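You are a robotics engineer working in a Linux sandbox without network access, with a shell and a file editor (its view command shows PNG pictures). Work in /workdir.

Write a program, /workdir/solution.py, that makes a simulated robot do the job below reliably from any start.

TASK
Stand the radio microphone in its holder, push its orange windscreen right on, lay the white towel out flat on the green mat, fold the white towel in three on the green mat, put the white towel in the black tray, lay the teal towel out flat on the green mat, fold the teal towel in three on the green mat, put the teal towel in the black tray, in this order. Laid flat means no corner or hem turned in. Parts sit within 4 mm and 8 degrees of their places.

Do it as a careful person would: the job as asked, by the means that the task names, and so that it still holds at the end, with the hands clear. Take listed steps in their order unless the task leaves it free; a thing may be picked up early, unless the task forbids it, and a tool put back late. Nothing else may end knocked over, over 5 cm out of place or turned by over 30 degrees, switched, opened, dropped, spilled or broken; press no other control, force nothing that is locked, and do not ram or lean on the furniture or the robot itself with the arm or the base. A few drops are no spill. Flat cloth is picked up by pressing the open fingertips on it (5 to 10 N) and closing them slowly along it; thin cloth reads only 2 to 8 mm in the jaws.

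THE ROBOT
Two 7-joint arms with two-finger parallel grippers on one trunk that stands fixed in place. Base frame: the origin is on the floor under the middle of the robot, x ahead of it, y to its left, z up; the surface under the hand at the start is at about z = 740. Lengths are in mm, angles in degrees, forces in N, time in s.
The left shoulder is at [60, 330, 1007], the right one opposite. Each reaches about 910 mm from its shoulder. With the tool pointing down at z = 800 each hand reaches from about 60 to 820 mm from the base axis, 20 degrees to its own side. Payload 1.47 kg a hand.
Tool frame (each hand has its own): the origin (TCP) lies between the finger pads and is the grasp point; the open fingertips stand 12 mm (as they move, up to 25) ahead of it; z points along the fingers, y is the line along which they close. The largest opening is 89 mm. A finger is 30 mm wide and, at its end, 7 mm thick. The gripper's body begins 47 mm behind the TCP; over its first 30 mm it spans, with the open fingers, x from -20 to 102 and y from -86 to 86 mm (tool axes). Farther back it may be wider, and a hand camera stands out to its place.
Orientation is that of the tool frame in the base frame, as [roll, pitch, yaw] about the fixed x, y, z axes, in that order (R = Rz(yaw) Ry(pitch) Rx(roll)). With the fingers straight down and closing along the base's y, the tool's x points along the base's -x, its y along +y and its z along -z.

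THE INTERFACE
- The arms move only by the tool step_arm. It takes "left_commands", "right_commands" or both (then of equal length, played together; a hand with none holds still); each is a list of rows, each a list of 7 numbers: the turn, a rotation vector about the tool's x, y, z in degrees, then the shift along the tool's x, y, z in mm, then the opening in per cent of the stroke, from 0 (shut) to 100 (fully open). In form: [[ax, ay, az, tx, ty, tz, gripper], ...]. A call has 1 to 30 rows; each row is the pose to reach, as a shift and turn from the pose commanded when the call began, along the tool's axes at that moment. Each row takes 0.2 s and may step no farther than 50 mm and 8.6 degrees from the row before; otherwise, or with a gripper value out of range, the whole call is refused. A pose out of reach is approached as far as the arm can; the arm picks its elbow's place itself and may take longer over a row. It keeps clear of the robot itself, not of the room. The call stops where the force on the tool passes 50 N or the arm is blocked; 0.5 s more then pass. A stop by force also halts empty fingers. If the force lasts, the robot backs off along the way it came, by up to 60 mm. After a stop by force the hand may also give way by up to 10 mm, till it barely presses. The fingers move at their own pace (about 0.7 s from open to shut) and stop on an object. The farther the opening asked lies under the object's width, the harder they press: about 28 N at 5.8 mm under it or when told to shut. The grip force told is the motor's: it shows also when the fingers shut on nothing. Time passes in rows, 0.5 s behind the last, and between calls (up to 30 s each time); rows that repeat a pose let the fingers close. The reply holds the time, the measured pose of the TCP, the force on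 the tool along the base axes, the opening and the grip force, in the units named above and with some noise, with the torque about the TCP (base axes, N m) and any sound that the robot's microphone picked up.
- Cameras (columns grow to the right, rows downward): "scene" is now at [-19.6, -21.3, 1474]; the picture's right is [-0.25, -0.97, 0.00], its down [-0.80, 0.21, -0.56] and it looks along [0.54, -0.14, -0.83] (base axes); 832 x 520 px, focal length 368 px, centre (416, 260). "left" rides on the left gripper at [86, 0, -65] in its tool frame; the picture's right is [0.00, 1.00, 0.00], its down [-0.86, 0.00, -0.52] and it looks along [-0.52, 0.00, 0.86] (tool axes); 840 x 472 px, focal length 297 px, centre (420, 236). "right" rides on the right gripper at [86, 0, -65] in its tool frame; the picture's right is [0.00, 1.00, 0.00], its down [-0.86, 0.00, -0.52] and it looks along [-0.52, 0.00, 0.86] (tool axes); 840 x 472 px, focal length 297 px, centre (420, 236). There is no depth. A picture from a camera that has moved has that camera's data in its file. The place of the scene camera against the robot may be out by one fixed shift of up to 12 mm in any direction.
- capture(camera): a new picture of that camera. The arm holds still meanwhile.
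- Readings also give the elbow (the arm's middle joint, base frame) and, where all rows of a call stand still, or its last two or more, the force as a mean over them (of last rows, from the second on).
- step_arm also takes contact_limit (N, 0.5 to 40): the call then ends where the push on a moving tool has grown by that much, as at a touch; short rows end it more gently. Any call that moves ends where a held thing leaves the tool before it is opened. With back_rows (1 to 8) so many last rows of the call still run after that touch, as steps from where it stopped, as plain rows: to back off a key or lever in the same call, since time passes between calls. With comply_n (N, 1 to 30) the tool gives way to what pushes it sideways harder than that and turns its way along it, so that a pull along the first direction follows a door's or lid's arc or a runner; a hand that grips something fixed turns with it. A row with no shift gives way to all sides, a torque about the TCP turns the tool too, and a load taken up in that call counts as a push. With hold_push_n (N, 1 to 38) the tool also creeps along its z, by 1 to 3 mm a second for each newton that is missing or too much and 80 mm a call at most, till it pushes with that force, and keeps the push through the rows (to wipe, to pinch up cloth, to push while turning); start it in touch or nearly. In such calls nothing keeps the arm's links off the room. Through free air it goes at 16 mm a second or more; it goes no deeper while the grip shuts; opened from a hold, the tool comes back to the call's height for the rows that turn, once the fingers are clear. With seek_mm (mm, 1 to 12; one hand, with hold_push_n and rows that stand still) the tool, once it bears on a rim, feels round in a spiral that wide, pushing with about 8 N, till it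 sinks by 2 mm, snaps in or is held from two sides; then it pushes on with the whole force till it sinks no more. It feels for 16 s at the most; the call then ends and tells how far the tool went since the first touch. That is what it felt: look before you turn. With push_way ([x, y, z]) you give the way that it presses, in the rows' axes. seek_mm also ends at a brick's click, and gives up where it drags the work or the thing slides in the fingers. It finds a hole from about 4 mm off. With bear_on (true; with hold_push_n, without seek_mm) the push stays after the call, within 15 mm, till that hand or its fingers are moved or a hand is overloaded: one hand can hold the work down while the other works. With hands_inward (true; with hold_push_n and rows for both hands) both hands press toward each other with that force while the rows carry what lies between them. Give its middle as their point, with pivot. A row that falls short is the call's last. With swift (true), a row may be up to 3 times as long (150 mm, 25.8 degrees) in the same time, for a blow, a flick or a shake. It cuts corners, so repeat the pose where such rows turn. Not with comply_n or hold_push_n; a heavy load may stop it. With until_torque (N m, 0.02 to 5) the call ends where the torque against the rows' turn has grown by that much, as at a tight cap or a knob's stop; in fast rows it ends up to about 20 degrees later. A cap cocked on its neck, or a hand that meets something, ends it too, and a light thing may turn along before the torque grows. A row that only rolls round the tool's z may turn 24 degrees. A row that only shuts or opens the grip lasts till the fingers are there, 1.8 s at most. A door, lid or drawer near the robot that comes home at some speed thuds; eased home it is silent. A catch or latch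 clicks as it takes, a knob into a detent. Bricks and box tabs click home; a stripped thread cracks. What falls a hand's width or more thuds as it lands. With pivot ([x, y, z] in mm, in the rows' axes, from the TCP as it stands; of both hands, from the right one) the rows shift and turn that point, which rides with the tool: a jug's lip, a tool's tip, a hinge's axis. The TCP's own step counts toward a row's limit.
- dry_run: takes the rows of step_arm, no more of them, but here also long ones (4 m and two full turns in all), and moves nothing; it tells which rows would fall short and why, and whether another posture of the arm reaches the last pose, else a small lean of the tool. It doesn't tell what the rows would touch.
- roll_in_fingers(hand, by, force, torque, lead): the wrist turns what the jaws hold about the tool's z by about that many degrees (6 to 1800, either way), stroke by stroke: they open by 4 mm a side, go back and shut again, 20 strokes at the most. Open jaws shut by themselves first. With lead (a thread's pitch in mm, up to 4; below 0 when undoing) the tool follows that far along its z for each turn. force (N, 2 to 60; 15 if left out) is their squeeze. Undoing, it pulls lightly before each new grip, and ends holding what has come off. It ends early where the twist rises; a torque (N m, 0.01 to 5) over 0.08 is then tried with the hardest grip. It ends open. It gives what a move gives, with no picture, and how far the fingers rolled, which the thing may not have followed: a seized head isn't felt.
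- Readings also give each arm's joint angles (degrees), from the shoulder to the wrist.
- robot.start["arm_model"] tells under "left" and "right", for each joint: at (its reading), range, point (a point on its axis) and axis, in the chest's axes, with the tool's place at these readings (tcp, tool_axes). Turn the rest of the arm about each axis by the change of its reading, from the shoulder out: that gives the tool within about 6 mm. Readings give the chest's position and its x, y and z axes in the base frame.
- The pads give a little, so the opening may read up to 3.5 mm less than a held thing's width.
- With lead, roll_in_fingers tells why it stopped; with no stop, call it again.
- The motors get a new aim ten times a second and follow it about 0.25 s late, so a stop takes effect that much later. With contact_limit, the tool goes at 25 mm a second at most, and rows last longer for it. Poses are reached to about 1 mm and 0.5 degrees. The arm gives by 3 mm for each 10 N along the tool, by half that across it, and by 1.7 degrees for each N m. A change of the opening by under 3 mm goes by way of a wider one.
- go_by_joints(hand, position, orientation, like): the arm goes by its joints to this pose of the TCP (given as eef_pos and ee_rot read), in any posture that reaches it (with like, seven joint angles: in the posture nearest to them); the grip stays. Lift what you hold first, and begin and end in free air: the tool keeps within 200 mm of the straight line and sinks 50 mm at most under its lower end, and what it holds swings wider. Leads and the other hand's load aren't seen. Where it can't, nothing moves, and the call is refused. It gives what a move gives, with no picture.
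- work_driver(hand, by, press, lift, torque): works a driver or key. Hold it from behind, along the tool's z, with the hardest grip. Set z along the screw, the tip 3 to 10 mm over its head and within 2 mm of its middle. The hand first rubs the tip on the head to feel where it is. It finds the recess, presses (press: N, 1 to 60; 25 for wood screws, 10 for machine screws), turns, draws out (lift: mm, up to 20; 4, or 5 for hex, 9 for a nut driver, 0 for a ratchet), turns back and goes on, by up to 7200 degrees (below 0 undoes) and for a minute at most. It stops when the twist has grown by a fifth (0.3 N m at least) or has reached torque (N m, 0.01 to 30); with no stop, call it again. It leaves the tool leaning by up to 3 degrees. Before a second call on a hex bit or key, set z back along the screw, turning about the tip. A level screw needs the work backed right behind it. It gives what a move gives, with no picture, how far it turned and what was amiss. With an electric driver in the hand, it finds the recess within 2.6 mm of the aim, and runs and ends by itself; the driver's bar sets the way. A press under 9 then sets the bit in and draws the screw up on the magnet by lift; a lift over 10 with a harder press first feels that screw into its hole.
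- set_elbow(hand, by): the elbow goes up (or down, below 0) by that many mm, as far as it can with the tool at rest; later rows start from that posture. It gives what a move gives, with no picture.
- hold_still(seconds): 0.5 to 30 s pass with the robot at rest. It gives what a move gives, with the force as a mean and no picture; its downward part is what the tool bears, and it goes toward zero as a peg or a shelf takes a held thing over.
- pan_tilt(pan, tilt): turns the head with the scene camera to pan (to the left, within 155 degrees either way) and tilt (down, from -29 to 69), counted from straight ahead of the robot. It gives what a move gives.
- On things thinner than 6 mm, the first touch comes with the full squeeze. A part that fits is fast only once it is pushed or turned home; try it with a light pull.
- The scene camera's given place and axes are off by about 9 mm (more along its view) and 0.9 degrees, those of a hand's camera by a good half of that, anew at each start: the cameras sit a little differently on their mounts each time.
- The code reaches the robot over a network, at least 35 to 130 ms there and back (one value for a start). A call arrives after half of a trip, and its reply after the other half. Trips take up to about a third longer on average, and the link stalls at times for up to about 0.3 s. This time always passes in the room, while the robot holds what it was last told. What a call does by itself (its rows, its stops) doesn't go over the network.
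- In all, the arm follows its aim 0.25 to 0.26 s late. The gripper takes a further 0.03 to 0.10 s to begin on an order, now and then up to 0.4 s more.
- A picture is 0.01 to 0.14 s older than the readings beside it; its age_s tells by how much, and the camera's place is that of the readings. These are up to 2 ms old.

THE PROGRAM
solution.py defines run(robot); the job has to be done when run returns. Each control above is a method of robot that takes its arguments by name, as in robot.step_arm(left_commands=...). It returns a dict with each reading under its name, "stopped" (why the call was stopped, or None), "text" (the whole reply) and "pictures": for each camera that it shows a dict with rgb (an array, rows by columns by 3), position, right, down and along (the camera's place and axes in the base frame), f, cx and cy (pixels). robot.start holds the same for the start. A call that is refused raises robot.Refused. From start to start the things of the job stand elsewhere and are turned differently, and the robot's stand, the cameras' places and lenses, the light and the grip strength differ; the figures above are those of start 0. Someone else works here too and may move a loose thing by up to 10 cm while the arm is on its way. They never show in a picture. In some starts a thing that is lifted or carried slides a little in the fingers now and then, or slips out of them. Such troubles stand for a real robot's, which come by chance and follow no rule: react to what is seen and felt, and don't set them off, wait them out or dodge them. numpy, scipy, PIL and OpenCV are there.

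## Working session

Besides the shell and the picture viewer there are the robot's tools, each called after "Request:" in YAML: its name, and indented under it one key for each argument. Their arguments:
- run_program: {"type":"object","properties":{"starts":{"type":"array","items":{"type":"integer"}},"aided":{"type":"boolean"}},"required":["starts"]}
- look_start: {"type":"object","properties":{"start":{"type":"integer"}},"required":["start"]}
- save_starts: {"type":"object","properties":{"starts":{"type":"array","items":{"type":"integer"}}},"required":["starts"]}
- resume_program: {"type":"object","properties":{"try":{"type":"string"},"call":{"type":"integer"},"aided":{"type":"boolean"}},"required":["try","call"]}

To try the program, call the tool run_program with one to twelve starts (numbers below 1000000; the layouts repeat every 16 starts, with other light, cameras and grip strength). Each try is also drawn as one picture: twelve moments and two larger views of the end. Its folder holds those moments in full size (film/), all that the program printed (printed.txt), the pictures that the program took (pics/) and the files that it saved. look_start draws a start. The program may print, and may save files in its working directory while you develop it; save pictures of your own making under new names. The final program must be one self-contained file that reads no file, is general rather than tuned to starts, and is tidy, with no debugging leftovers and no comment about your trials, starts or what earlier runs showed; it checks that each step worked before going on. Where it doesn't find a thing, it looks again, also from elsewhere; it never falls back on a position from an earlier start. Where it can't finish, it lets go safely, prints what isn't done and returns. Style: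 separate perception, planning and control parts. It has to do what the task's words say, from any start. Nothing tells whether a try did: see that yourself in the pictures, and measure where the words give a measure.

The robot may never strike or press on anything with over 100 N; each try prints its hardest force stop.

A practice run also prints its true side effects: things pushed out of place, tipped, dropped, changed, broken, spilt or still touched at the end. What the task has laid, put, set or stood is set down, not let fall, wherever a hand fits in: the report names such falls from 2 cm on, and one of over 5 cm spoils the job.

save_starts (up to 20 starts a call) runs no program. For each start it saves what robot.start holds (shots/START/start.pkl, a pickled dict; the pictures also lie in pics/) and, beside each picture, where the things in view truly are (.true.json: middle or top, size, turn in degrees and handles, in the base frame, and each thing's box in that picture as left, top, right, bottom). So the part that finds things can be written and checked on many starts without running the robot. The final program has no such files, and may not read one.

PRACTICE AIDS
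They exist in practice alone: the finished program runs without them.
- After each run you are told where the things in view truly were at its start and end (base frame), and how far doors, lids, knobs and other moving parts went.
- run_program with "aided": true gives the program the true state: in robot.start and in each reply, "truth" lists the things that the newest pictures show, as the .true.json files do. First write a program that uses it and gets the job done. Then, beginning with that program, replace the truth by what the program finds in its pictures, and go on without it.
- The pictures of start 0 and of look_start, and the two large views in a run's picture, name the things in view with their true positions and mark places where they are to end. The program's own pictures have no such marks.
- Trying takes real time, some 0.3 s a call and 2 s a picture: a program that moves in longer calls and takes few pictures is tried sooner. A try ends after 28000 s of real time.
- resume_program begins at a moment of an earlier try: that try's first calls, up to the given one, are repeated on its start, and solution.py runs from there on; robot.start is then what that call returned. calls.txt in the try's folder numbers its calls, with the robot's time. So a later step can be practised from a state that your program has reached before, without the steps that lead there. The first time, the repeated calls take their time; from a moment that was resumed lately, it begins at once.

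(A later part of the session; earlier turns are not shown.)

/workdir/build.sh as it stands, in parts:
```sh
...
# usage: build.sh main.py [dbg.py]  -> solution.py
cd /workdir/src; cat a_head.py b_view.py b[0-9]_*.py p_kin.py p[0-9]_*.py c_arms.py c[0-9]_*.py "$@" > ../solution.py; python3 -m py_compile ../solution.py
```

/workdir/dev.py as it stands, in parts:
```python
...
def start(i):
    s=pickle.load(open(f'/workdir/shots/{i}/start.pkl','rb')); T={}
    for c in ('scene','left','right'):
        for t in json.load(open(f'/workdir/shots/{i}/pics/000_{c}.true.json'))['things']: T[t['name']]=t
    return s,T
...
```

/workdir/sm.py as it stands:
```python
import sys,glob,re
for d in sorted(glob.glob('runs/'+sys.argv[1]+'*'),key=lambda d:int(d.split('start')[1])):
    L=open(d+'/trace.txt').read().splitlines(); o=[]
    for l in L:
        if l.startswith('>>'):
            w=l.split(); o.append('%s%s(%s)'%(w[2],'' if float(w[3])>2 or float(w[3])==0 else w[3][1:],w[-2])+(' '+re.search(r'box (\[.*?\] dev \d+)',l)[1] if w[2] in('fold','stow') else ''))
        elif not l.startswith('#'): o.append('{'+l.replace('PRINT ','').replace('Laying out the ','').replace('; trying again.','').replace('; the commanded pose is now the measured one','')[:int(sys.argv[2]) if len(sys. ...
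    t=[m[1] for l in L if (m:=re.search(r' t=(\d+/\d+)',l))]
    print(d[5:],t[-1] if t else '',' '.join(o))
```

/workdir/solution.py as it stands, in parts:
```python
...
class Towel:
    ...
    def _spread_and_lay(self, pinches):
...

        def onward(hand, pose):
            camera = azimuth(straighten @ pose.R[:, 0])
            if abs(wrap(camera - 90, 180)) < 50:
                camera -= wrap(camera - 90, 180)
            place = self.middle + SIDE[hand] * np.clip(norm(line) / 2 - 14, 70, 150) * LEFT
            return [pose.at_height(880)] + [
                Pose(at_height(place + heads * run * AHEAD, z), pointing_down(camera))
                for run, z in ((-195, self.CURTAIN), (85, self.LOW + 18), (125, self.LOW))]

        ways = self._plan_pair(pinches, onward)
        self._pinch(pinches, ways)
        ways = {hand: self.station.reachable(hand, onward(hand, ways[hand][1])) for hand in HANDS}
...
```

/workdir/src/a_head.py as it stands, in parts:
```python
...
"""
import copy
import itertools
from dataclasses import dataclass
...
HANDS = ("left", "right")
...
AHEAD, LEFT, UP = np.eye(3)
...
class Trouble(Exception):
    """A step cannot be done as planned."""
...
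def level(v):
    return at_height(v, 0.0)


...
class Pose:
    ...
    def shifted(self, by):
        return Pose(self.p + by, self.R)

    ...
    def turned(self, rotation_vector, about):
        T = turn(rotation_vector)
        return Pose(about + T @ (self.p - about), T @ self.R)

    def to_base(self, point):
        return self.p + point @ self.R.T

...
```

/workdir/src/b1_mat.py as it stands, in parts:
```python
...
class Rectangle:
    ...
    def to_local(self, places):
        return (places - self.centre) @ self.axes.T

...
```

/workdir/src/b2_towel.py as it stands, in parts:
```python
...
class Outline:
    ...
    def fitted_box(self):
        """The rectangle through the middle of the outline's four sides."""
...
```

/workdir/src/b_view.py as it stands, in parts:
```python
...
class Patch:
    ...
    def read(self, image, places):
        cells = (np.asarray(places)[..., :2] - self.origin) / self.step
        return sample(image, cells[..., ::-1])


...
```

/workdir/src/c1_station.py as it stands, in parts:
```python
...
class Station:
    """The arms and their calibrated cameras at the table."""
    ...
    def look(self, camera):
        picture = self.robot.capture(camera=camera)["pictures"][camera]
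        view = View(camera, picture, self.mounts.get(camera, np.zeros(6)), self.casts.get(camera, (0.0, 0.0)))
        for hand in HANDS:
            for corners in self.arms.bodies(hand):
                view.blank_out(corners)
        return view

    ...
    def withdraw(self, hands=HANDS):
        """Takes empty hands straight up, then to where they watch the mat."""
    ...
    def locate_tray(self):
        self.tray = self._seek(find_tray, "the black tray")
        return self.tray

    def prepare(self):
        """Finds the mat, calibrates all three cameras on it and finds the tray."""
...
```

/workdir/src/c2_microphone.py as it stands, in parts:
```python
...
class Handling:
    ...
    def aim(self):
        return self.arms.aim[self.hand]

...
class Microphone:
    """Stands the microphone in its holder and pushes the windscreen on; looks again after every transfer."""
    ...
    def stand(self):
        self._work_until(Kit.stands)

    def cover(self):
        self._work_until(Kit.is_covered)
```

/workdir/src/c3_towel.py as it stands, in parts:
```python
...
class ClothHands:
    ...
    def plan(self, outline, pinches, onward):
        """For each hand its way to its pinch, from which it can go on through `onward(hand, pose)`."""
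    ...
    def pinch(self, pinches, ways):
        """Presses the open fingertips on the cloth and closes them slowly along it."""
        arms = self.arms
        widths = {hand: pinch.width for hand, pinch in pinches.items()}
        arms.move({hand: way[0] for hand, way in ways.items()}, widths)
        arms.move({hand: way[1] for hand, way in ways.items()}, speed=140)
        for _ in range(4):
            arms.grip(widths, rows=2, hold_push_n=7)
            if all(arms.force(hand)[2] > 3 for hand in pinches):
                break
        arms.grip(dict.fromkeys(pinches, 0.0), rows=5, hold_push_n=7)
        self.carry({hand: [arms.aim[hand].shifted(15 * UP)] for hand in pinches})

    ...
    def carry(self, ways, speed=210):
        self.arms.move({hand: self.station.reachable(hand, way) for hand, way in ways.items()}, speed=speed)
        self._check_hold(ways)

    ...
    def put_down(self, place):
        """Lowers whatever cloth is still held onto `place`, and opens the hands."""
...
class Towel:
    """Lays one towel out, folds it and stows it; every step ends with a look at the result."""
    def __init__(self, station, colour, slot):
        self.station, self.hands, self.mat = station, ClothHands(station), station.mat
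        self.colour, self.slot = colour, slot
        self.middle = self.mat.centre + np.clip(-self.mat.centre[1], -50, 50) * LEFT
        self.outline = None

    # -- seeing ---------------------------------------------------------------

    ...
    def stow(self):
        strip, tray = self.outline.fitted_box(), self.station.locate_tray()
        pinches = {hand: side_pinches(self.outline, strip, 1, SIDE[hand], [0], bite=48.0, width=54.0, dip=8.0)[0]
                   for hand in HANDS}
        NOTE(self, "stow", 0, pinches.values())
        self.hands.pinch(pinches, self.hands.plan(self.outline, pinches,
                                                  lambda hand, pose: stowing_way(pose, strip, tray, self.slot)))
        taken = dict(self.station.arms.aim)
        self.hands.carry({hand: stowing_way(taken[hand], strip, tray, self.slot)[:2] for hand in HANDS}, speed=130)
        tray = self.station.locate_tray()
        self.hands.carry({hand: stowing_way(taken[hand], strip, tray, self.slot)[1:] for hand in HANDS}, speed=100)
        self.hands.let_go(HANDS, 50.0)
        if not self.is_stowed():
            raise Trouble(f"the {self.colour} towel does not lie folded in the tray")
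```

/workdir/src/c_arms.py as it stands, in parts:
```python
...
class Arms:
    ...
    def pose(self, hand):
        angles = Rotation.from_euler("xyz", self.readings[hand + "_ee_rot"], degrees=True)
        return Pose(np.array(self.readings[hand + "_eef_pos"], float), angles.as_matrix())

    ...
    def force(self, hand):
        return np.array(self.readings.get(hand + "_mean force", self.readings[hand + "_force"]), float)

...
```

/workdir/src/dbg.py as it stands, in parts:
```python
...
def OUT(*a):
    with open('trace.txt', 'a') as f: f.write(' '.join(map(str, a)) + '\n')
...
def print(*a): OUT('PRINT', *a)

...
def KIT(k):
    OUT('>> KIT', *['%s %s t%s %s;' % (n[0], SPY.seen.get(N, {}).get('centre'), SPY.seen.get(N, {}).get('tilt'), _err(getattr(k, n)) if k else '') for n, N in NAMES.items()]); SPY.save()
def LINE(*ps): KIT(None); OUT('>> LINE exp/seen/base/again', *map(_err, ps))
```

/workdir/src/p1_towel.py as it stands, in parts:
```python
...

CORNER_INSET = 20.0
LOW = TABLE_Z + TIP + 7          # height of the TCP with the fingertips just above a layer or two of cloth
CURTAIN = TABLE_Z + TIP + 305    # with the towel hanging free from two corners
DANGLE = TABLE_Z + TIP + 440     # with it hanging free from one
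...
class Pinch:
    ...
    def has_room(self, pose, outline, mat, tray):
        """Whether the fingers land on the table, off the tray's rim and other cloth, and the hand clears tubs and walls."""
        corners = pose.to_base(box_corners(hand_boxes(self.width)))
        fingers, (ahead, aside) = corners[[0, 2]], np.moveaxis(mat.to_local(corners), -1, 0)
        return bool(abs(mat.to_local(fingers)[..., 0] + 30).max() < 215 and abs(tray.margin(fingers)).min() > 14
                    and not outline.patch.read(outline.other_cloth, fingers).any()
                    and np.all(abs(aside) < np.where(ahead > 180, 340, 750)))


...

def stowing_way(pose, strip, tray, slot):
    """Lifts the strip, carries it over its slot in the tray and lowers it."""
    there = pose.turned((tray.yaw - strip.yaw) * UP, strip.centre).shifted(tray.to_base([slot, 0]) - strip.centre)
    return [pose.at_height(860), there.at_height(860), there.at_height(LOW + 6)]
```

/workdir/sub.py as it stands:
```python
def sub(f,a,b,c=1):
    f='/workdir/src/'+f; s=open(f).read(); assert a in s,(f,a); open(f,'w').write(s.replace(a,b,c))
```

View /workdir/tmp/a.png

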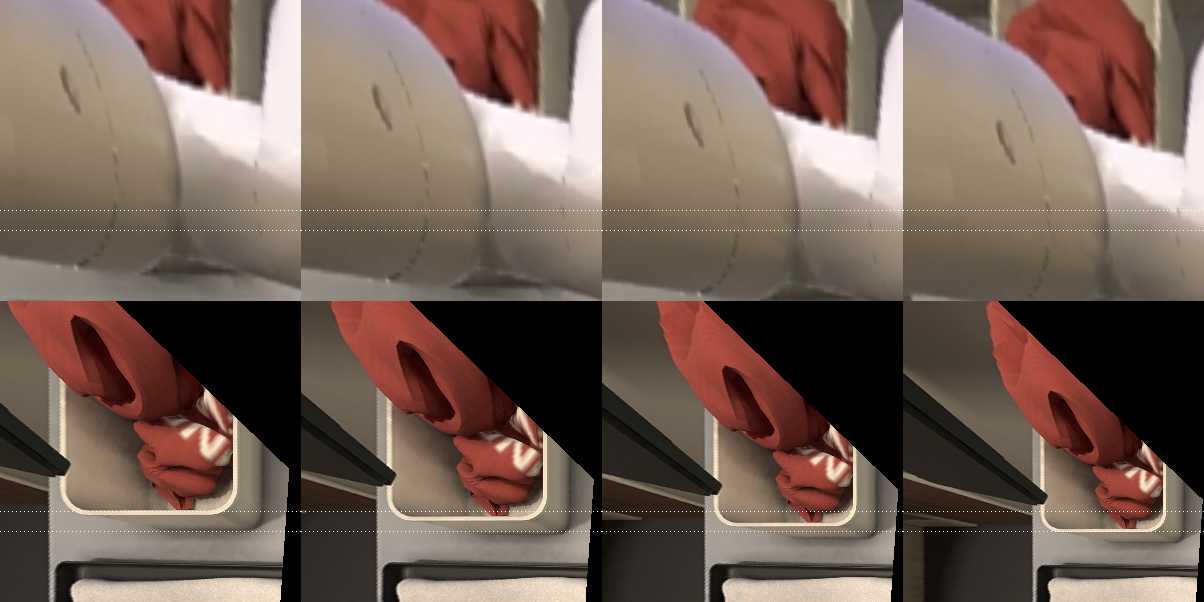

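```bash
cd /workdir && python3 - <<'E'
from sub import sub
sub('a_head.py','import copy\n','import contextlib\nimport copy\n')
sub('p1_towel.py','''def stowing_way(pose, strip, tray, slot):
    """Lifts the strip, carries it over its slot in the tray and lowers it."""
    there = pose.turned((tray.yaw - strip.yaw) * UP, strip.centre).shifted(tray.to_base([slot, 0]) - strip.centre)
''','''def stowing_way(pose, strip, tray, slot, mat):
    """Lifts the strip, carries it over its slot in the tray and lowers it; near the tubs the hand leans back."""
    there = pose.turned((tray.yaw - strip.yaw) * UP, strip.centre).shifted(tray.to_base([slot, 0]) - strip.centre)
    cameras = mat.to_local(tray.to_base([[slot + 110, 120], [slot + 110, -120]]))
    there = there.turned(-np.interp(cameras[:, 0].max() - TUBS_AHEAD, [-20, 40], [0, 20]) * LEFT, there.tip)
''')
sub('p1_towel.py','ahead > 180','ahead > TUBS_AHEAD')
sub('p1_towel.py','''CORNER_INSET = 20.0
''','''CORNER_INSET = 20.0
TUBS_AHEAD = 180.0               # the tubs on either side begin this far ahead of the mat's middle
''')
sub('c3_towel.py','''arms.aim[hand].shifted(15 * UP)] for hand in pinches})''','''arms.aim[hand].shifted(15 * UP + 0.4 * level(arms.force(hand)))] for hand in pinches})''')
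sub('c3_towel.py','''        self.hands.pinch(pinches, self.hands.plan(self.outline, pinches,
                                                  lambda hand, pose: stowing_way(pose, strip, tray, self.slot)))
        taken = dict(self.station.arms.aim)
        self.hands.carry({hand: stowing_way(taken[hand], strip, tray, self.slot)[:2] for hand in HANDS}, speed=130)
        tray = self.station.locate_tray()
        self.hands.carry({hand: stowing_way(taken[hand], strip, tray, self.slot)[1:] for hand in HANDS}, speed=100)
''','''
        def onward(hand, pose):
            return stowing_way(pose, strip, self.station.tray, self.slot, self.mat)

        self.station.locate_tray()
        self.hands.pinch(pinches, self.hands.plan(self.outline, pinches, onward))
        taken = dict(self.station.arms.aim)
        self.hands.carry({hand: onward(hand, taken[hand])[:2] for hand in HANDS}, speed=130)
        self.station.look("scene")
        self.hands.carry({hand: onward(hand, taken[hand])[1:] for hand in HANDS}, speed=100)
''')
sub('c3_towel.py','''strip, tray = self.outline.fitted_box(), self.station.locate_tray()''','''strip = self.outline.fitted_box()''')
s=open('src/c3_towel.py').read().rstrip('\n')+'''

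    def put_away(self):
        """All three steps; a fold or a carry that goes wrong starts them afresh."""
        for _ in range(4):
            try:
                self.steps_done = 0
                for step in (self.lay_flat, self.fold, self.stow):
                    step()
                    self.steps_done += 1
                return
            except Trouble as trouble:
                print(f"Putting away the {self.colour} towel: {trouble}.")
                self.hands.put_down(self.middle)
        raise Trouble("too many tries")


'''
open('src/c3_towel.py','w').write(s)
sub('c3_towel.py','''        self.outline = None

    # -- seeing''','''        self.outline, self.steps_done = None, 0

    # -- seeing''')
E
cat > src/e8.py <<'E'
def run(robot):
    station = Station(robot); station.prepare(); robot.log.append(dict(cam='cal', mat=(station.mat.centre, station.mat.yaw), mounts=station.mounts, casts=station.casts))
    v = int(robot.robot.start['pictures']['scene']['f'] * 10)
    if not hasattr(robot.robot, 'my'):
        try:
            m = Microphone(station); m.stand(); m.cover()
        except Trouble as t: OUT('MICFAIL', t)
    for k, (colour, slot) in enumerate((("white", 55), ("teal", -55))):
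        VAR.v = dict(sweep=(0, 22)[(v + k) % 2], extra=(0, 7)[(v // 2) % 2]); OUT('VAR', *VAR.v.values())
        Towel(station, colour, slot).put_away()
    station.withdraw()
def VAR(n): return VAR.v[n]
E
sed -i "s/if not hasattr(robot.robot, 'my'):/if type(robot.robot).__name__ != 'Fake':/" src/e8.py
python3 - <<'E'
s=open('/workdir/sm.py').read()
s=s.replace("        if l.startswith('>>'):","        if l.startswith(('>> KIT','>> LINE')): continue\n        if l.startswith('>>'):").replace("in('fold','stow')","in('fold','stow','end')")
open('/workdir/sm.py','w').write(s)
E
./build.sh e8.py dbg.py && time python3 fake.py 0 -170; grep -v "^#" tmp/trace.txt | cut -c1-200
```

```text
VAR 22 0
>> white hang 0.19 cov 0.17 box [118.8 133.1] dev 21 [] None None
>> white skew 0.36 cov 0.32 box [122.2 262.5] dev 64 [] None None
>> white hem 0.99 cov 0.52 box [230.1 215.4] dev 65 [] None None
>> white fold 171.00 cov 0.96 box [294.8 292.5] dev 1 [] None None
>> white fold 185.90 cov 0.64 box [195.9 292.1] dev 1 [] None None
>> white stow 0.00 cov 0.32 box [ 96.5 292.2] dev 1 [] None None
>> white end 7.00 cov 0.33 box [ 99.3 295.7] dev 2 [] None None
VAR 0 0
>> teal hang 0.19 cov 0.17 box [116.8 131.5] dev 21 [] None None
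>> teal skew 0.36 cov 0.32 box [120.3 259.4] dev 65 [] None None
>> teal hem 0.96 cov 0.51 box [227.9 213.5] dev 65 [] None None
>> teal fold 171.00 cov 0.95 box [292.9 290.3] dev 1 [] None None
>> teal fold 183.99 cov 0.63 box [194. 290.] dev 1 [] None None
>> teal stow 0.00 cov 0.31 box [ 94.7 290.1] dev 1 [] None None
>> teal end 23.09 cov 0.32 box [ 98.1 294.3] dev 1 [] None None
real	0m12.329s
user	0m11.892s
sys	0m0.827s
```

Request:
run_program:
  starts: [0,1,2,3,4,5,6,7,8,11,12,15]
  aided: true

```text
start 0: the program ran to its end; ended at 213 s after 142 calls; force stops 0; side effects: none; picture: runs/013_start0/film.png
truly, at the start (base frame, mm): microphone holder middle [769.0, -274.0, 775.0], turned 33.0 degrees; radio microphone middle [673.0, -230.0, 764.0], turned -163.0 degrees; foam windscreen middle [780.0, -15.0, 768.0], turned -12.0 degrees; white towel middle [321.0, -567.0, 760.0], its own corners [[411.0, -573.0, 754.0], [320.0, -543.0, 742.0], [364.0, -501.0, 759.0], [254.0, -696.0, 749.0]], 26% lying open; green mat top [425.0, -170.0, 740.0], turned 90.0 degrees; stage tray top [327.0, 257.0, 744.0], turned -89.0 degrees; teal towel middle [305.0, -814.0, 755.0], its own corners [[398.0, -857.0, 743.0], [323.0, -795.0, 742.0], [163.0, -715.0, 715.0], [284.0, -960.0, 743.0]], 47% lying open; black tray middle [327.0, 257.0, 752.0], turned -89.0 degrees
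truly, at the end (base frame, mm): microphone holder middle [769.0, -274.0, 775.0], turned 33.0 degrees; radio microphone middle [769.0, -274.0, 858.0], turned 1.0 degrees; foam windscreen middle [769.0, -274.0, 941.0], turned -38.0 degrees; white towel middle [427.0, -109.0, 745.0], its own corners [[276.0, -217.0, 743.0], [567.0, -235.0, 750.0], [576.0, -100.0, 750.0], [281.0, -92.0, 749.0]], 70% lying open; green mat top [425.0, -170.0, 740.0], turned 90.0 degrees; stage tray top [327.0, 257.0, 744.0], turned -89.0 degrees; teal towel middle [305.0, -814.0, 755.0], its own corners [[398.0, -857.0, 743.0], [323.0, -795.0, 742.0], [163.0, -715.0, 715.0], [284.0, -960.0, 743.0]], 47% lying open; black tray middle [327.0, 257.0, 752.0], turned -89.0 degrees

start 1: the program ran to its end; ended at 385 s after 236 calls; force stops 0; side effects: none; picture: runs/013_start1/film.png
truly, at the start (base frame, mm): microphone holder middle [760.0, -147.0, 775.0], turned -178.0 degrees; radio microphone middle [661.0, -58.0, 764.0], turned -177.0 degrees; foam windscreen middle [746.0, 51.0, 777.0], turned 30.0 degrees; white towel middle [432.0, -475.0, 763.0], its own corners [[520.0, -468.0, 766.0], [427.0, -446.0, 743.0], [468.0, -409.0, 776.0], [410.0, -614.0, 744.0]], 25% lying open; green mat top [425.0, -70.0, 740.0], turned 90.0 degrees; stage tray top [338.0, 416.0, 744.0], turned -91.0 degrees; teal towel middle [391.0, -767.0, 756.0], its own corners [[487.0, -790.0, 743.0], [404.0, -744.0, 742.0], [221.0, -697.0, 743.0], [409.0, -897.0, 764.0]], 46% lying open; black tray middle [338.0, 416.0, 752.0], turned -91.0 degrees; vocal board middle [700.0, -55.0, 747.0], turned -87.0 degrees
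truly, at the end (base frame, mm): microphone holder middle [760.0, -147.0, 775.0], turned -178.0 degrees; radio microphone middle [760.0, -147.0, 858.0], turned 11.0 degrees; foam windscreen middle [760.0, -147.0, 941.0], turned 15.0 degrees; white towel middle [388.0, 418.0, 754.0], its own corners [[344.0, 276.0, 762.0], [346.0, 564.0, 768.0], [427.0, 557.0, 754.0], [430.0, 276.0, 750.0]], 33% lying open; green mat top [425.0, -70.0, 740.0], turned 90.0 degrees; stage tray top [338.0, 416.0, 744.0], turned -91.0 degrees; teal towel middle [391.0, -767.0, 756.0], its own corners [[487.0, -790.0, 743.0], [404.0, -744.0, 742.0], [221.0, -697.0, 743.0], [409.0, -897.0, 764.0]], 46% lying open; black tray middle [338.0, 416.0, 752.0], turned -91.0 degrees

start 2: the program ran to its end; ended at 431 s after 276 calls; force stops 0; side effects: none; picture: runs/013_start2/film.png
truly, at the start (base frame, mm): microphone holder middle [736.0, -153.0, 775.0], turned -86.0 degrees; radio microphone middle [666.0, -120.0, 764.0], turned 180.0 degrees; foam windscreen middle [830.0, -15.0, 765.0], turned -49.0 degrees; white towel middle [417.0, -517.0, 762.0], its own corners [[500.0, -508.0, 769.0], [415.0, -479.0, 742.0], [475.0, -439.0, 743.0], [370.0, -658.0, 750.0]], 26% lying open; green mat top [425.0, -120.0, 740.0], turned 90.0 degrees; stage tray top [384.0, 380.0, 744.0], turned -95.0 degrees; teal towel middle [309.0, -751.0, 754.0], its own corners [[393.0, -810.0, 743.0], [321.0, -743.0, 742.0], [168.0, -621.0, 739.0], [264.0, -895.0, 743.0]], 48% lying open; vocal board middle [705.0, -120.0, 747.0], turned -90.0 degrees; black tray middle [384.0, 380.0, 752.0], turned -95.0 degrees; blue t-shirt middle [795.0, -614.0, 800.0], its own corners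 (two of the hem, then the upper outer ends) [[705.0, -589.0, 746.0], [752.0, -605.0, 745.0], [689.0, -636.0, 760.0], [722.0, -653.0, 745.0]], the middle of its top edge [828.0, -633.0, 842.0], 9% lying open; laundry tub middle [785.0, -613.0, 780.0], turned -90.0 degrees
truly, at the end (base frame, mm): microphone holder middle [736.0, -153.0, 775.0], turned -86.0 degrees; radio microphone middle [737.0, -154.0, 858.0], turned 13.0 degrees; foam windscreen middle [737.0, -154.0, 941.0], turned -61.0 degrees; white towel middle [434.0, 374.0, 754.0], its own corners [[460.0, 226.0, 752.0], [475.0, 510.0, 768.0], [405.0, 523.0, 764.0], [385.0, 233.0, 767.0]], 33% lying open; green mat top [425.0, -120.0, 740.0], turned 90.0 degrees; stage tray top [384.0, 380.0, 744.0], turned -95.0 degrees; teal towel middle [309.0, -751.0, 754.0], its own corners [[393.0, -810.0, 743.0], [321.0, -743.0, 742.0], [168.0, -621.0, 739.0], [264.0, -895.0, 743.0]], 48% lying open; black tray middle [384.0, 380.0, 752.0], turned -95.0 degrees

start 3: the program ran to its end; ended at 788 s after 430 calls; force stops 1, the hardest at 54 N; side effects: none; picture: runs/013_start3/film.png
truly, at the start (base frame, mm): microphone holder middle [764.0, -246.0, 773.0], turned -169.0 degrees; radio microphone middle [666.0, -120.0, 764.0], turned 180.0 degrees; foam windscreen middle [769.0, -47.0, 777.0], turned 125.0 degrees; white towel middle [401.0, -515.0, 763.0], its own corners [[483.0, -507.0, 767.0], [397.0, -489.0, 743.0], [451.0, -446.0, 766.0], [372.0, -652.0, 744.0]], 25% lying open; green mat top [425.0, -120.0, 740.0], turned 90.0 degrees; stage tray top [333.0, 337.0, 744.0], turned -89.0 degrees; teal towel middle [410.0, -824.0, 755.0], its own corners [[500.0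, -862.0, 743.0], [427.0, -801.0, 743.0], [253.0, -723.0, 743.0], [401.0, -947.0, 774.0]], 45% lying open; black tray middle [333.0, 337.0, 752.0], turned -89.0 degrees; vocal board middle [705.0, -120.0, 747.0], turned -90.0 degrees
truly, at the end (base frame, mm): microphone holder middle [756.0, -285.0, 766.0], turned -170.0 degrees; radio microphone middle [756.0, -285.0, 849.0], turned 1.0 degrees; foam windscreen middle [756.0, -285.0, 932.0], turned 107.0 degrees; white towel middle [384.0, 342.0, 754.0], its own corners [[431.0, 201.0, 753.0], [408.0, 482.0, 769.0], [327.0, 484.0, 767.0], [349.0, 198.0, 765.0]], 34% lying open; green mat top [425.0, -120.0, 740.0], turned 90.0 degrees; stage tray top [333.0, 337.0, 744.0], turned -89.0 degrees; teal towel middle [410.0, -824.0, 755.0], its own corners [[500.0, -862.0, 743.0], [427.0, -801.0, 743.0], [253.0, -723.0, 743.0], [401.0, -947.0, 774.0]], 45% lying open; black tray middle [333.0, 337.0, 752.0], turned -89.0 degrees

start 4: the program ran to its end; ended at 512 s after 319 calls; force stops 0; side effects: none; picture: runs/013_start4/film.png
truly, at the start (base frame, mm): microphone holder middle [748.0, -143.0, 775.0], turned 87.0 degrees; radio microphone middle [655.0, -50.0, 764.0], turned 178.0 degrees; foam windscreen middle [724.0, 53.0, 777.0], turned -152.0 degrees; white towel middle [392.0, -494.0, 763.0], its own corners [[489.0, -501.0, 772.0], [398.0, -459.0, 742.0], [441.0, -430.0, 745.0], [307.0, -620.0, 747.0]], 27% lying open; green mat top [425.0, -70.0, 740.0], turned 90.0 degrees; stage tray top [338.0, 406.0, 744.0], turned -87.0 degrees; teal towel middle [434.0, -776.0, 756.0], its own corners [[525.0, -808.0, 743.0], [446.0, -758.0, 743.0], [263.0, -706.0, 743.0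], [450.0, -897.0, 772.0]], 45% lying open; black tray middle [338.0, 406.0, 752.0], turned -87.0 degrees; vocal board middle [694.0, -52.0, 747.0], turned -92.0 degrees; red t-shirt middle [788.0, 418.0, 790.0], its own corners (two of the hem, then the upper outer ends) [[911.0, 422.0, 746.0], [774.0, 408.0, 745.0], [902.0, 478.0, 745.0], [857.0, 361.0, 745.0]], the middle of its top edge [652.0, 451.0, 748.0], 11% lying open; laundry tub middle [785.0, 423.0, 780.0], turned -90.0 degrees
truly, at the end (base frame, mm): microphone holder middle [748.0, -143.0, 775.0], turned 87.0 degrees; radio microphone middle [748.0, -143.0, 858.0], turned 12.0 degrees; foam windscreen middle [748.0, -143.0, 941.0], turned -167.0 degrees; white towel middle [387.0, 411.0, 754.0], its own corners [[333.0, 553.0, 765.0], [356.0, 265.0, 769.0], [438.0, 271.0, 753.0], [412.0, 558.0, 756.0]], 33% lying open; green mat top [425.0, -70.0, 740.0], turned 90.0 degrees; stage tray top [338.0, 406.0, 744.0], turned -87.0 degrees; teal towel middle [434.0, -776.0, 756.0], its own corners [[525.0, -808.0, 743.0], [446.0, -758.0, 743.0], [263.0, -706.0, 743.0], [450.0, -897.0, 772.0]], 45% lying open; black tray middle [338.0, 406.0, 752.0], turned -87.0 degrees

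start 5: the program ran to its end; ended at 902 s after 511 calls; force stops 0; side effects: none; picture: runs/013_start5/film.png
truly, at the start (base frame, mm): microphone holder middle [738.0, -189.0, 775.0], turned -77.0 degrees; radio microphone middle [666.0, -117.0, 764.0], turned 166.0 degrees; foam windscreen middle [811.0, -82.0, 773.0], turned 159.0 degrees; white towel middle [400.0, -492.0, 763.0], its own corners [[481.0, -483.0, 767.0], [395.0, -467.0, 743.0], [450.0, -424.0, 766.0], [379.0, -630.0, 745.0]], 25% lying open; green mat top [425.0, -70.0, 740.0], turned 90.0 degrees; stage tray top [373.0, 439.0, 744.0], turned -106.0 degrees; teal towel middle [341.0, -711.0, 756.0], its own corners [[434.0, -751.0, 743.0], [360.0, -692.0, 742.0], [182.0, -614.0, 743.0], [330.0, -859.0, 743.0]], 47% lying open; vocal board middle [704.0, -127.0, 747.0], turned -104.0 degrees; black tray middle [373.0, 439.0, 752.0], turned -106.0 degrees
truly, at the end (base frame, mm): microphone holder middle [738.0, -189.0, 775.0], turned -77.0 degrees; radio microphone middle [738.0, -189.0, 858.0], turned 5.0 degrees; foam windscreen middle [738.0, -189.0, 941.0], turned 175.0 degrees; white towel middle [424.0, 424.0, 753.0], its own corners [[413.0, 576.0, 774.0], [492.0, 555.0, 756.0], [429.0, 277.0, 754.0], [343.0, 297.0, 763.0]], 35% lying open; green mat top [425.0, -70.0, 740.0], turned 90.0 degrees; stage tray top [373.0, 439.0, 744.0], turned -106.0 degrees; teal towel middle [341.0, -711.0, 756.0], its own corners [[434.0, -751.0, 743.0], [360.0, -692.0, 742.0], [182.0, -614.0, 743.0], [330.0, -859.0, 743.0]], 47% lying open; black tray middle [373.0, 439.0, 752.0], turned -106.0 degrees
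solution.py:963: RuntimeWarning: divide by zero encountered in scalar divide
  joints = np.clip(joints + step * min(1, 20 / np.abs(step).max()), self.low, self.high)

start 6: the program ran to its end; ended at 660 s after 390 calls; force stops 0; side effects: none; picture: runs/013_start6/film.png
truly, at the start (base frame, mm): microphone holder middle [754.0, -240.0, 775.0], turned -63.0 degrees; radio microphone middle [663.0, -122.0, 764.0], turned 177.0 degrees; foam windscreen middle [738.0, -16.0, 777.0], turned -113.0 degrees; white towel middle [307.0, -516.0, 762.0], its own corners [[413.0, -522.0, 764.0], [316.0, -483.0, 742.0], [370.0, -459.0, 758.0], [222.0, -644.0, 743.0]], 28% lying open; green mat top [425.0, -120.0, 740.0], turned 90.0 degrees; stage tray top [355.0, 379.0, 744.0], turned -88.0 degrees; teal towel middle [458.0, -805.0, 755.0], its own corners [[551.0, -833.0, 743.0], [471.0, -783.0, 743.0], [287.0, -739.0, 743.0], [471.0, -947.0, 753.0]], 46% lying open; black tray middle [355.0, 379.0, 752.0], turned -88.0 degrees
truly, at the end (base frame, mm): microphone holder middle [742.0, -219.0, 775.0], turned -55.0 degrees; radio microphone middle [742.0, -220.0, 858.0], turned 13.0 degrees; foam windscreen middle [742.0, -220.0, 941.0], turned -128.0 degrees; white towel middle [405.0, 385.0, 754.0], its own corners [[432.0, 533.0, 754.0], [455.0, 246.0, 757.0], [373.0, 242.0, 773.0], [356.0, 528.0, 765.0]], 34% lying open; green mat top [425.0, -120.0, 740.0], turned 90.0 degrees; stage tray top [355.0, 379.0, 744.0], turned -88.0 degrees; teal towel middle [458.0, -805.0, 755.0], its own corners [[551.0, -833.0, 743.0], [471.0, -783.0, 743.0], [287.0, -739.0, 743.0], [471.0, -947.0, 753.0]], 46% lying open; black tray middle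 [355.0, 379.0, 752.0], turned -88.0 degrees

start 7: the program ran to its end; ended at 474 s after 311 calls; force stops 0; side effects: none; picture: runs/013_start7/film.png
truly, at the start (base frame, mm): microphone holder middle [762.0, -276.0, 775.0], turned -83.0 degrees; radio microphone middle [663.0, -160.0, 764.0], turned 175.0 degrees; foam windscreen middle [769.0, 49.0, 769.0], turned -90.0 degrees; white towel middle [355.0, -576.0, 762.0], its own corners [[464.0, -589.0, 758.0], [364.0, -542.0, 742.0], [415.0, -517.0, 748.0], [311.0, -686.0, 743.0]], 28% lying open; green mat top [425.0, -170.0, 740.0], turned 90.0 degrees; stage tray top [331.0, 279.0, 744.0], turned -91.0 degrees; teal towel middle [454.0, -820.0, 756.0], its own corners [[550.0, -845.0, 743.0], [467.0, -798.0, 742.0], [283.0, -750.0, 743.0], [472.0, -964.0, 743.0]], 45% lying open; vocal board middle [702.0, -163.0, 747.0], turned -95.0 degrees; red t-shirt middle [788.0, 318.0, 790.0], its own corners (two of the hem, then the upper outer ends) [[911.0, 321.0, 746.0], [774.0, 308.0, 745.0], [902.0, 377.0, 745.0], [857.0, 261.0, 745.0]], the middle of its top edge [652.0, 351.0, 748.0], 11% lying open; black tray middle [331.0, 279.0, 752.0], turned -91.0 degrees
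truly, at the end (base frame, mm): microphone holder middle [744.0, -257.0, 775.0], turned -83.0 degrees; radio microphone middle [743.0, -258.0, 858.0], turned 4.0 degrees; foam windscreen middle [743.0, -258.0, 941.0], turned 121.0 degrees; white towel middle [382.0, 283.0, 754.0], its own corners [[334.0, 141.0, 772.0], [335.0, 430.0, 766.0], [419.0, 427.0, 754.0], [416.0, 142.0, 767.0]], 34% lying open; green mat top [425.0, -170.0, 740.0], turned 90.0 degrees; stage tray top [331.0, 279.0, 744.0], turned -91.0 degrees; teal towel middle [454.0, -820.0, 756.0], its own corners [[550.0, -845.0, 743.0], [467.0, -798.0, 742.0], [283.0, -750.0, 743.0], [472.0, -964.0, 743.0]], 45% lying open; black tray middle [331.0, 279.0, 752.0], turned -91.0 degrees

start 8: the program ran to its end; ended at 944 s after 545 calls; force stops 0; side effects: none; picture: runs/013_start8/film.png
truly, at the start (base frame, mm): microphone holder middle [790.0, -213.0, 775.0], turned 111.0 degrees; radio microphone middle [670.0, -121.0, 764.0], turned -174.0 degrees; foam windscreen middle [725.0, -41.0, 777.0], turned -150.0 degrees; white towel middle [311.0, -509.0, 763.0], its own corners [[390.0, -497.0, 765.0], [307.0, -475.0, 742.0], [359.0, -436.0, 743.0], [272.0, -649.0, 747.0]], 25% lying open; green mat top [425.0, -120.0, 740.0], turned 90.0 degrees; stage tray top [333.0, 338.0, 744.0], turned -87.0 degrees; teal towel middle [358.0, -801.0, 756.0], its own corners [[458.0, -824.0, 743.0], [373.0, -776.0, 743.0], [222.0, -684.0, 746.0], [397.0, -887.0, 754.0]], 37% lying open; vocal board middle [709.0, -116.0, 747.0], turned -84.0 degrees; black tray middle [333.0, 338.0, 752.0], turned -87.0 degrees
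truly, at the end (base frame, mm): microphone holder middle [771.0, -201.0, 775.0], turned 117.0 degrees; radio microphone middle [771.0, -201.0, 858.0], turned 7.0 degrees; foam windscreen middle [771.0, -201.0, 941.0], turned -162.0 degrees; white towel middle [383.0, 341.0, 754.0], its own corners [[353.0, 190.0, 769.0], [327.0, 481.0, 769.0], [412.0, 489.0, 757.0], [425.0, 204.0, 769.0]], 34% lying open; green mat top [425.0, -120.0, 740.0], turned 90.0 degrees; stage tray top [333.0, 338.0, 744.0], turned -87.0 degrees; teal towel middle [358.0, -801.0, 756.0], its own corners [[458.0, -824.0, 743.0], [373.0, -776.0, 743.0], [222.0, -684.0, 746.0], [397.0, -887.0, 754.0]], 37% lying open; black tray middle [333.0, 338.0, 752.0], turned -87.0 degrees

start 11: the program ran to its end; ended at 1144 s after 651 calls; force stops 0; side effects: none; picture: runs/013_start11/film.png
truly, at the start (base frame, mm): microphone holder middle [769.0, -202.0, 772.0], turned 137.0 degrees; radio microphone middle [664.0, -80.0, 764.0], turned -172.0 degrees; foam windscreen middle [757.0, 13.0, 777.0], turned -51.0 degrees; white towel middle [428.0, -420.0, 763.0], its own corners [[509.0, -411.0, 772.0], [422.0, -394.0, 743.0], [475.0, -349.0, 765.0], [406.0, -561.0, 744.0]], 26% lying open; green mat top [425.0, -20.0, 740.0], turned 90.0 degrees; stage tray top [437.0, 494.0, 744.0], turned -82.0 degrees; teal towel middle [369.0, -673.0, 755.0], its own corners [[464.0, -702.0, 743.0], [385.0, -650.0, 743.0], [200.0, -598.0, 743.0], [377.0, -820.0, 743.0]], 47% lying open; black tray middle [437.0, 494.0, 752.0], turned -82.0 degrees
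truly, at the end (base frame, mm): microphone holder middle [769.0, -227.0, 766.0], turned 137.0 degrees; radio microphone middle [768.0, -228.0, 849.0], turned 11.0 degrees; foam windscreen middle [768.0, -228.0, 932.0], turned -68.0 degrees; white towel middle [489.0, 479.0, 753.0], its own corners [[508.0, 626.0, 755.0], [545.0, 336.0, 753.0], [457.0, 333.0, 762.0], [427.0, 620.0, 761.0]], 34% lying open; green mat top [425.0, -20.0, 740.0], turned 90.0 degrees; stage tray top [437.0, 473.0, 744.0], turned -84.0 degrees; teal towel middle [369.0, -673.0, 755.0], its own corners [[464.0, -702.0, 743.0], [385.0, -650.0, 743.0], [200.0, -598.0, 743.0], [377.0, -820.0, 743.0]], 47% lying open; black tray middle [437.0, 473.0, 752.0], turned -84.0 degrees

start 12: the program ran to its end; ended at 455 s after 275 calls; force stops 0; side effects: none; picture: runs/013_start12/film.png
truly, at the start (base frame, mm): microphone holder middle [737.0, -137.0, 774.0], turned 97.0 degrees; radio microphone middle [657.0, -18.0, 764.0], turned -177.0 degrees; foam windscreen middle [869.0, -25.0, 768.0], turned 103.0 degrees; white towel middle [342.0, -405.0, 764.0], its own corners [[441.0, -429.0, 747.0], [344.0, -376.0, 742.0], [403.0, -354.0, 760.0], [277.0, -535.0, 746.0]], 26% lying open; green mat top [425.0, -20.0, 740.0], turned 90.0 degrees; stage tray top [415.0, 494.0, 744.0], turned -87.0 degrees; teal towel middle [389.0, -742.0, 757.0], its own corners [[490.0, -763.0, 743.0], [407.0, -715.0, 743.0], [252.0, -635.0, 752.0], [392.0, -847.0, 790.0]], 39% lying open; vocal board middle [696.0, -16.0, 747.0], turned -87.0 degrees
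truly, at the end (base frame, mm): microphone holder middle [739.0, -174.0, 766.0], turned 89.0 degrees; radio microphone middle [739.0, -174.0, 849.0], turned 11.0 degrees; foam windscreen middle [739.0, -174.0, 932.0], turned 95.0 degrees; white towel middle [468.0, 488.0, 754.0], its own corners [[519.0, 345.0, 757.0], [437.0, 337.0, 760.0], [409.0, 627.0, 774.0], [494.0, 633.0, 763.0]], 35% lying open; green mat top [425.0, -20.0, 740.0], turned 90.0 degrees; stage tray top [417.0, 486.0, 744.0], turned -87.0 degrees; teal towel middle [389.0, -742.0, 757.0], its own corners [[490.0, -763.0, 743.0], [407.0, -715.0, 743.0], [252.0, -635.0, 752.0], [392.0, -847.0, 790.0]], 39% lying open; black tray middle [417.0, 486.0, 752.0], turned -87.0 degrees

start 15: the program ran to its end; ended at 501 s after 320 calls; force stops 0; side effects: none; picture: runs/013_start15/film.png
truly, at the start (base frame, mm): microphone holder middle [747.0, -134.0, 775.0], turned -104.0 degrees; radio microphone middle [652.0, -73.0, 764.0], turned 174.0 degrees; foam windscreen middle [784.0, 42.0, 773.0], turned 105.0 degrees; white towel middle [401.0, -469.0, 763.0], its own corners [[504.0, -487.0, 753.0], [396.0, -443.0, 743.0], [448.0, -399.0, 767.0], [375.0, -607.0, 747.0]], 27% lying open; green mat top [425.0, -70.0, 740.0], turned 90.0 degrees; stage tray top [396.0, 433.0, 744.0], turned -103.0 degrees; teal towel middle [334.0, -786.0, 756.0], its own corners [[429.0, -827.0, 743.0], [347.0, -773.0, 742.0], [175.0, -691.0, 743.0], [326.0, -897.0, 773.0]], 45% lying open; black tray middle [396.0, 433.0, 752.0], turned -103.0 degrees; vocal board middle [691.0, -77.0, 747.0], turned -96.0 degrees
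truly, at the end (base frame, mm): microphone holder middle [731.0, -136.0, 775.0], turned -103.0 degrees; radio microphone middle [731.0, -136.0, 858.0], turned 16.0 degrees; foam windscreen middle [731.0, -136.0, 941.0], turned 96.0 degrees; white towel middle [450.0, 421.0, 754.0], its own corners [[374.0, 293.0, 769.0], [441.0, 575.0, 762.0], [514.0, 557.0, 753.0], [453.0, 276.0, 767.0]], 34% lying open; green mat top [425.0, -70.0, 740.0], turned 90.0 degrees; stage tray top [396.0, 433.0, 744.0], turned -103.0 degrees; teal towel middle [334.0, -786.0, 756.0], its own corners [[429.0, -827.0, 743.0], [347.0, -773.0, 742.0], [175.0, -691.0, 743.0], [326.0, -897.0, 773.0]], 45% lying open; black tray middle [396.0, 433.0, 752.0], turned -103.0 degrees
```

```bash
cd /workdir; cat > sm.py <<'E'
import sys,glob,re
for d in sorted(glob.glob('runs/'+sys.argv[1]+'*'),key=lambda d:int(d.split('start')[1])):
    L=open(d+'/trace.txt').read().splitlines(); o=[]; k=-1
    for l in L:
        if l.startswith(('>> KIT','>> LINE')): continue
        if l.startswith('>>'):
            k+=1; w=l.split(); b=re.search(r'box \[ *(\d+)\S* +(\d+).*?\] dev (\d+)',l)
            o.append('%d:%s%s(%s)'%(k,w[2][:4],w[3][1:] if 0<float(w[3])<1 else '',w[-2] if w[-2]!='None' else 'c'+w[5])+('%sx%s/%s'%b.groups() if w[2] in('fold','stow','end') else ''))
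        elif l.startswith('skip'):
            if o[-1][0]!='~': o[-1]='~'
        elif not l.startswith('#'): o.append('{'+re.sub(r'PRINT |Laying out the |Setting up the |Putting away the |; trying again.|; the commanded pose is now the measured one| towel|the ','',l)[:int(sys.argv[2]) if len(sys.argv)>2 else 90]+'}')
    t=[m[1] for l in L if (m:=re.search(r' t=(\d+/\d+)',l))]
    print(d[9:],t[-1] if t else '',re.sub('(~ )+',lambda m:'~%d '%(len(m[0])//2),' '.join(o)))
E
python3 sm.py 013 60
```

```text
start0 213/515 {microphone: part has moved} {VAR 22 0} ~1 1:hang.14(0.26) 2:corn.80(0.55) {white: left hand fell short.} {white: left hand fell short.} {white: left hand cannot reach [ 470.   70. 1093.].} {white: left hand cannot reach [ 470.   70. 1093.].} {EXC put_away:2150 < run:2162 < run:2209 <run_path>.Trouble: }
start1 385/1053 {VAR 0 0} 0:hang.17(0.25) 1:corn.78(0.52) 2:hem.94(0.69) 3:fold(1.0)297x300/8 4:fold(0.67)197x297/4 5:stow(0.35)95x293/4 {white: white is not in sight.} {white: white is not in sight.} {white: white is not in sight.} {white: white is not in sight.} {EXC put_away:2150 < run:2162 < run:2209 <run_path>.Trouble: }
start2 431/1161 {VAR 22 7} 0:hang.16(0.26) 1:hem.61(0.47) 2:corn.80(0.44) 3:corn.96(0.52) 4:fold(1.0)297x300/5 5:fold(0.66)194x298/4 6:stow(0.34)98x298/4 {white: white is not in sight.} {white: white is not in sight.} {white: white is not in sight.} {white: white is not in sight.} {EXC put_away:2150 < run:2162 < run:2209 <run_path>.Trouble: }
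start3 788/2666 {VAR 22 7} 0:hang.18(0.25) 1:corn.62(0.48) 2:hem.93(0.62) 3:fold(0.99)298x299/6 4:fold(0.69)199x299/3 5:stow(0.34)94x296/4 6:end(0.35)76x151/129 {white: white does not lie folded in tray.} {white: white is not in sight.} ~2 9:hang.14(0.35) 10:corn.84(0.35) 11:hem.89(0.35) 12:hang.18(0.36) 13:corn.46(0.36) 14:hem(0.68) 15:fold(0.98)297x299/5 16:fold(0.71)201x300/5 17:stow(0.35)97x300/8 18:end(0.34)73x154/76 {white: white does not lie folded in tray.} {white: white is not in sight.} {EXC put_away:2150 < run:2162 < run:2209 <run_path>.Trouble: }
start4 512/1370 {VAR 22 7} 0:hang.19(0.27) {white: right hand does not hold towel} 1:hang.18(0.29) {white: right hand does not hold towel} 2:hang.19(0.35) {white: stopped in row 17 (right hand): held thing left tool} 3:hang.17(0.23) {white: right hand does not hold towel} 4:hang.18(0.23) 5:corn.61(0.43) 6:corn(0.91) 7:fold(1.0)297x299/3 8:fold(0.67)195x298/3 9:stow(0.35)92x296/4 {white: white is not in sight.} {white: white is not in sight.} {white: white is not in sight.} {white: white is not in sight.} {EXC put_away:2150 < run:2162 < run:2209 <run_path>.Trouble: }
start5 902/3264 {VAR 22 0} 0:hang.18(0.25) 1:corn(0.49) ~1 3:corn.77(0.53) 4:fold(0.99)294x298/7 5:fold(0.72)208x298/7 6:stow(0.36)96x296/6 {white: white is not in sight.} {white: white is not in sight.} ~2 9:hang.12(0.35) 10:corn.95(0.35) 11:hem(0.39) 12:hem.94(0.4) 13:fold(1.0)297x297/4 14:fold(0.69)200x298/3 15:stow(0.37)98x299/3 16:end(0.35)62x171/82 {white: white does not lie folded in tray.} ~1 18:hang.13(0.35) 19:hang.18(0.41) 20:corn.61(0.45) 21:corn(0.83) 22:fold(0.99)295x299/7 23:fold(0.69)203x297/8 24:stow(0.35)100x297/6 {white: white is not in sight.} {EXC put_away:2150 < run:2162 < run:2209 <run_path>.Trouble: }
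start6 660/2126 {VAR 22 0} 0:hang.17(0.28) 1:hem.72(0.47) 2:hem.65(0.46) 3:hang.19(0.46) 4:skew.36(0.47) 5:hem.82(0.48) 6:hang.18(0.46) {white: stopped in row 3 (right hand): held thing left tool} 7:hang.19(0.46) 8:corn.81(0.32) 9:corn(0.85) 10:fold(0.98)297x300/7 11:fold(0.69)196x300/3 12:stow(0.34)95x297/5 {white: white is not in sight.} {white: white is not in sight.} {white: white is not in sight.} {white: white is not in sight.} {EXC put_away:2150 < run:2162 < run:2209 <run_path>.Trouble: }
start7 474/1316 {VAR 0 7} 0:hang.18(0.28) 1:hem.79(0.39) 2:corn.72(0.51) 3:hem.69(0.54) 4:hem.95(0.54) 5:fold(1.0)297x299/5 6:fold(0.69)199x299/4 7:stow(0.34)95x297/6 {white: white is not in sight.} {white: white is not in sight.} {white: white is not in sight.} {white: white is not in sight.} {EXC put_away:2150 < run:2162 < run:2209 <run_path>.Trouble: }
start8 944/3485 {microphone: part has moved} {VAR 22 0} 0:hang.15(0.25) 1:corn(0.72) 2:fold(1.0)298x297/4 3:fold(0.68)204x298/6 4:stow(0.36)100x296/6 {white: white is not in sight.} 5:hang.12(0.35) 6:hang.18(0.23) 7:hang.16(0.27) 8:corn.55(0.35) 9:corn.35(0.35) 10:hang.20(0.35) 11:hem.95(0.5) 12:fold(0.99)297x296/7 13:fold(0.71)209x298/4 14:stow(0.36)105x295/4 {white: white is not in sight.} ~1 16:hang.12(0.36) 17:corn.86(0.38) 18:skew.30(0.31) 19:hem.91(0.55) 20:fold(1.0)297x298/6 21:fold(0.68)197x297/4 22:stow(0.33)94x297/5 {white: white is not in sight.} {white: white is not in sight.} {EXC put_away:2150 < run:2162 < run:2209 <run_path>.Trouble: }
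start11 1144/4117 {VAR 0 7} 0:hang.18(0.26) 1:hem.58(0.51) 2:corn.86(0.66) 3:fold(0.99)295x298/5 4:fold(0.68)196x298/3 5:stow(0.34)93x297/4 6:end(0.35)86x147/48 {white: white does not lie folded in tray.} ~1 8:hang.16(0.35) 9:hang.17(0.26) 10:hem.86(0.34) 11:hem.69(0.42) 12:hem(0.63) 13:fold(1.0)295x297/4 14:fold(0.7)205x297/6 15:stow(0.36)97x293/11 16:end(0.35)66x72/71 {white: white does not lie folded in tray.} ~1 18:hang.15(0.35) 19:hem.89(0.38) 20:corn(0.42) 21:fold(0.98)293x297/5 22:fold(0.68)201x297/4 23:stow(0.36)99x296/5 24:end(0.35)88x139/89 {white: white does not lie folded in tray.} ~1 26:hang.15(0.35) 27:corn.27(0.27) 28:hem.67(0.34) 29:hem.26(0.34) 30:corn(0.4) 31:hem.99(0.41) 32:fold(1.0)294x298/7 33:fold(0.68)196x298/2 34:stow(0.34)92x297/3 35:end(0.34)81x155/114 {white: white does not lie folded in tray.} {EXC put_away:2150 < run:2162 < run:2209 <run_path>.Trouble: }
start12 455/1103 {VAR 22 7} 0:hang.17(0.26) 1:hem.41(0.44) 2:corn(0.69) 3:fold(1.0)297x296/5 4:fold(0.69)199x298/5 5:stow(0.34)94x297/6 {white: white is not in sight.} {white: white is not in sight.} {white: white is not in sight.} {white: white is not in sight.} {EXC put_away:2150 < run:2162 < run:2209 <run_path>.Trouble: }
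start15 501/1328 {VAR 0 7} 0:hang.17(0.27) 1:corn.58(0.48) {white: left hand fell short} 2:hang.18(0.45) 3:hem.64(0.42) 4:hem.99(0.94) 5:fold(1.0)298x299/4 6:fold(0.69)197x297/5 7:stow(0.34)93x295/6 {white: white is not in sight.} {white: white is not in sight.} {white: white is not in sight.} {white: white is not in sight.} {EXC put_away:2150 < run:2162 < run:2209 <run_path>.Trouble: }
```

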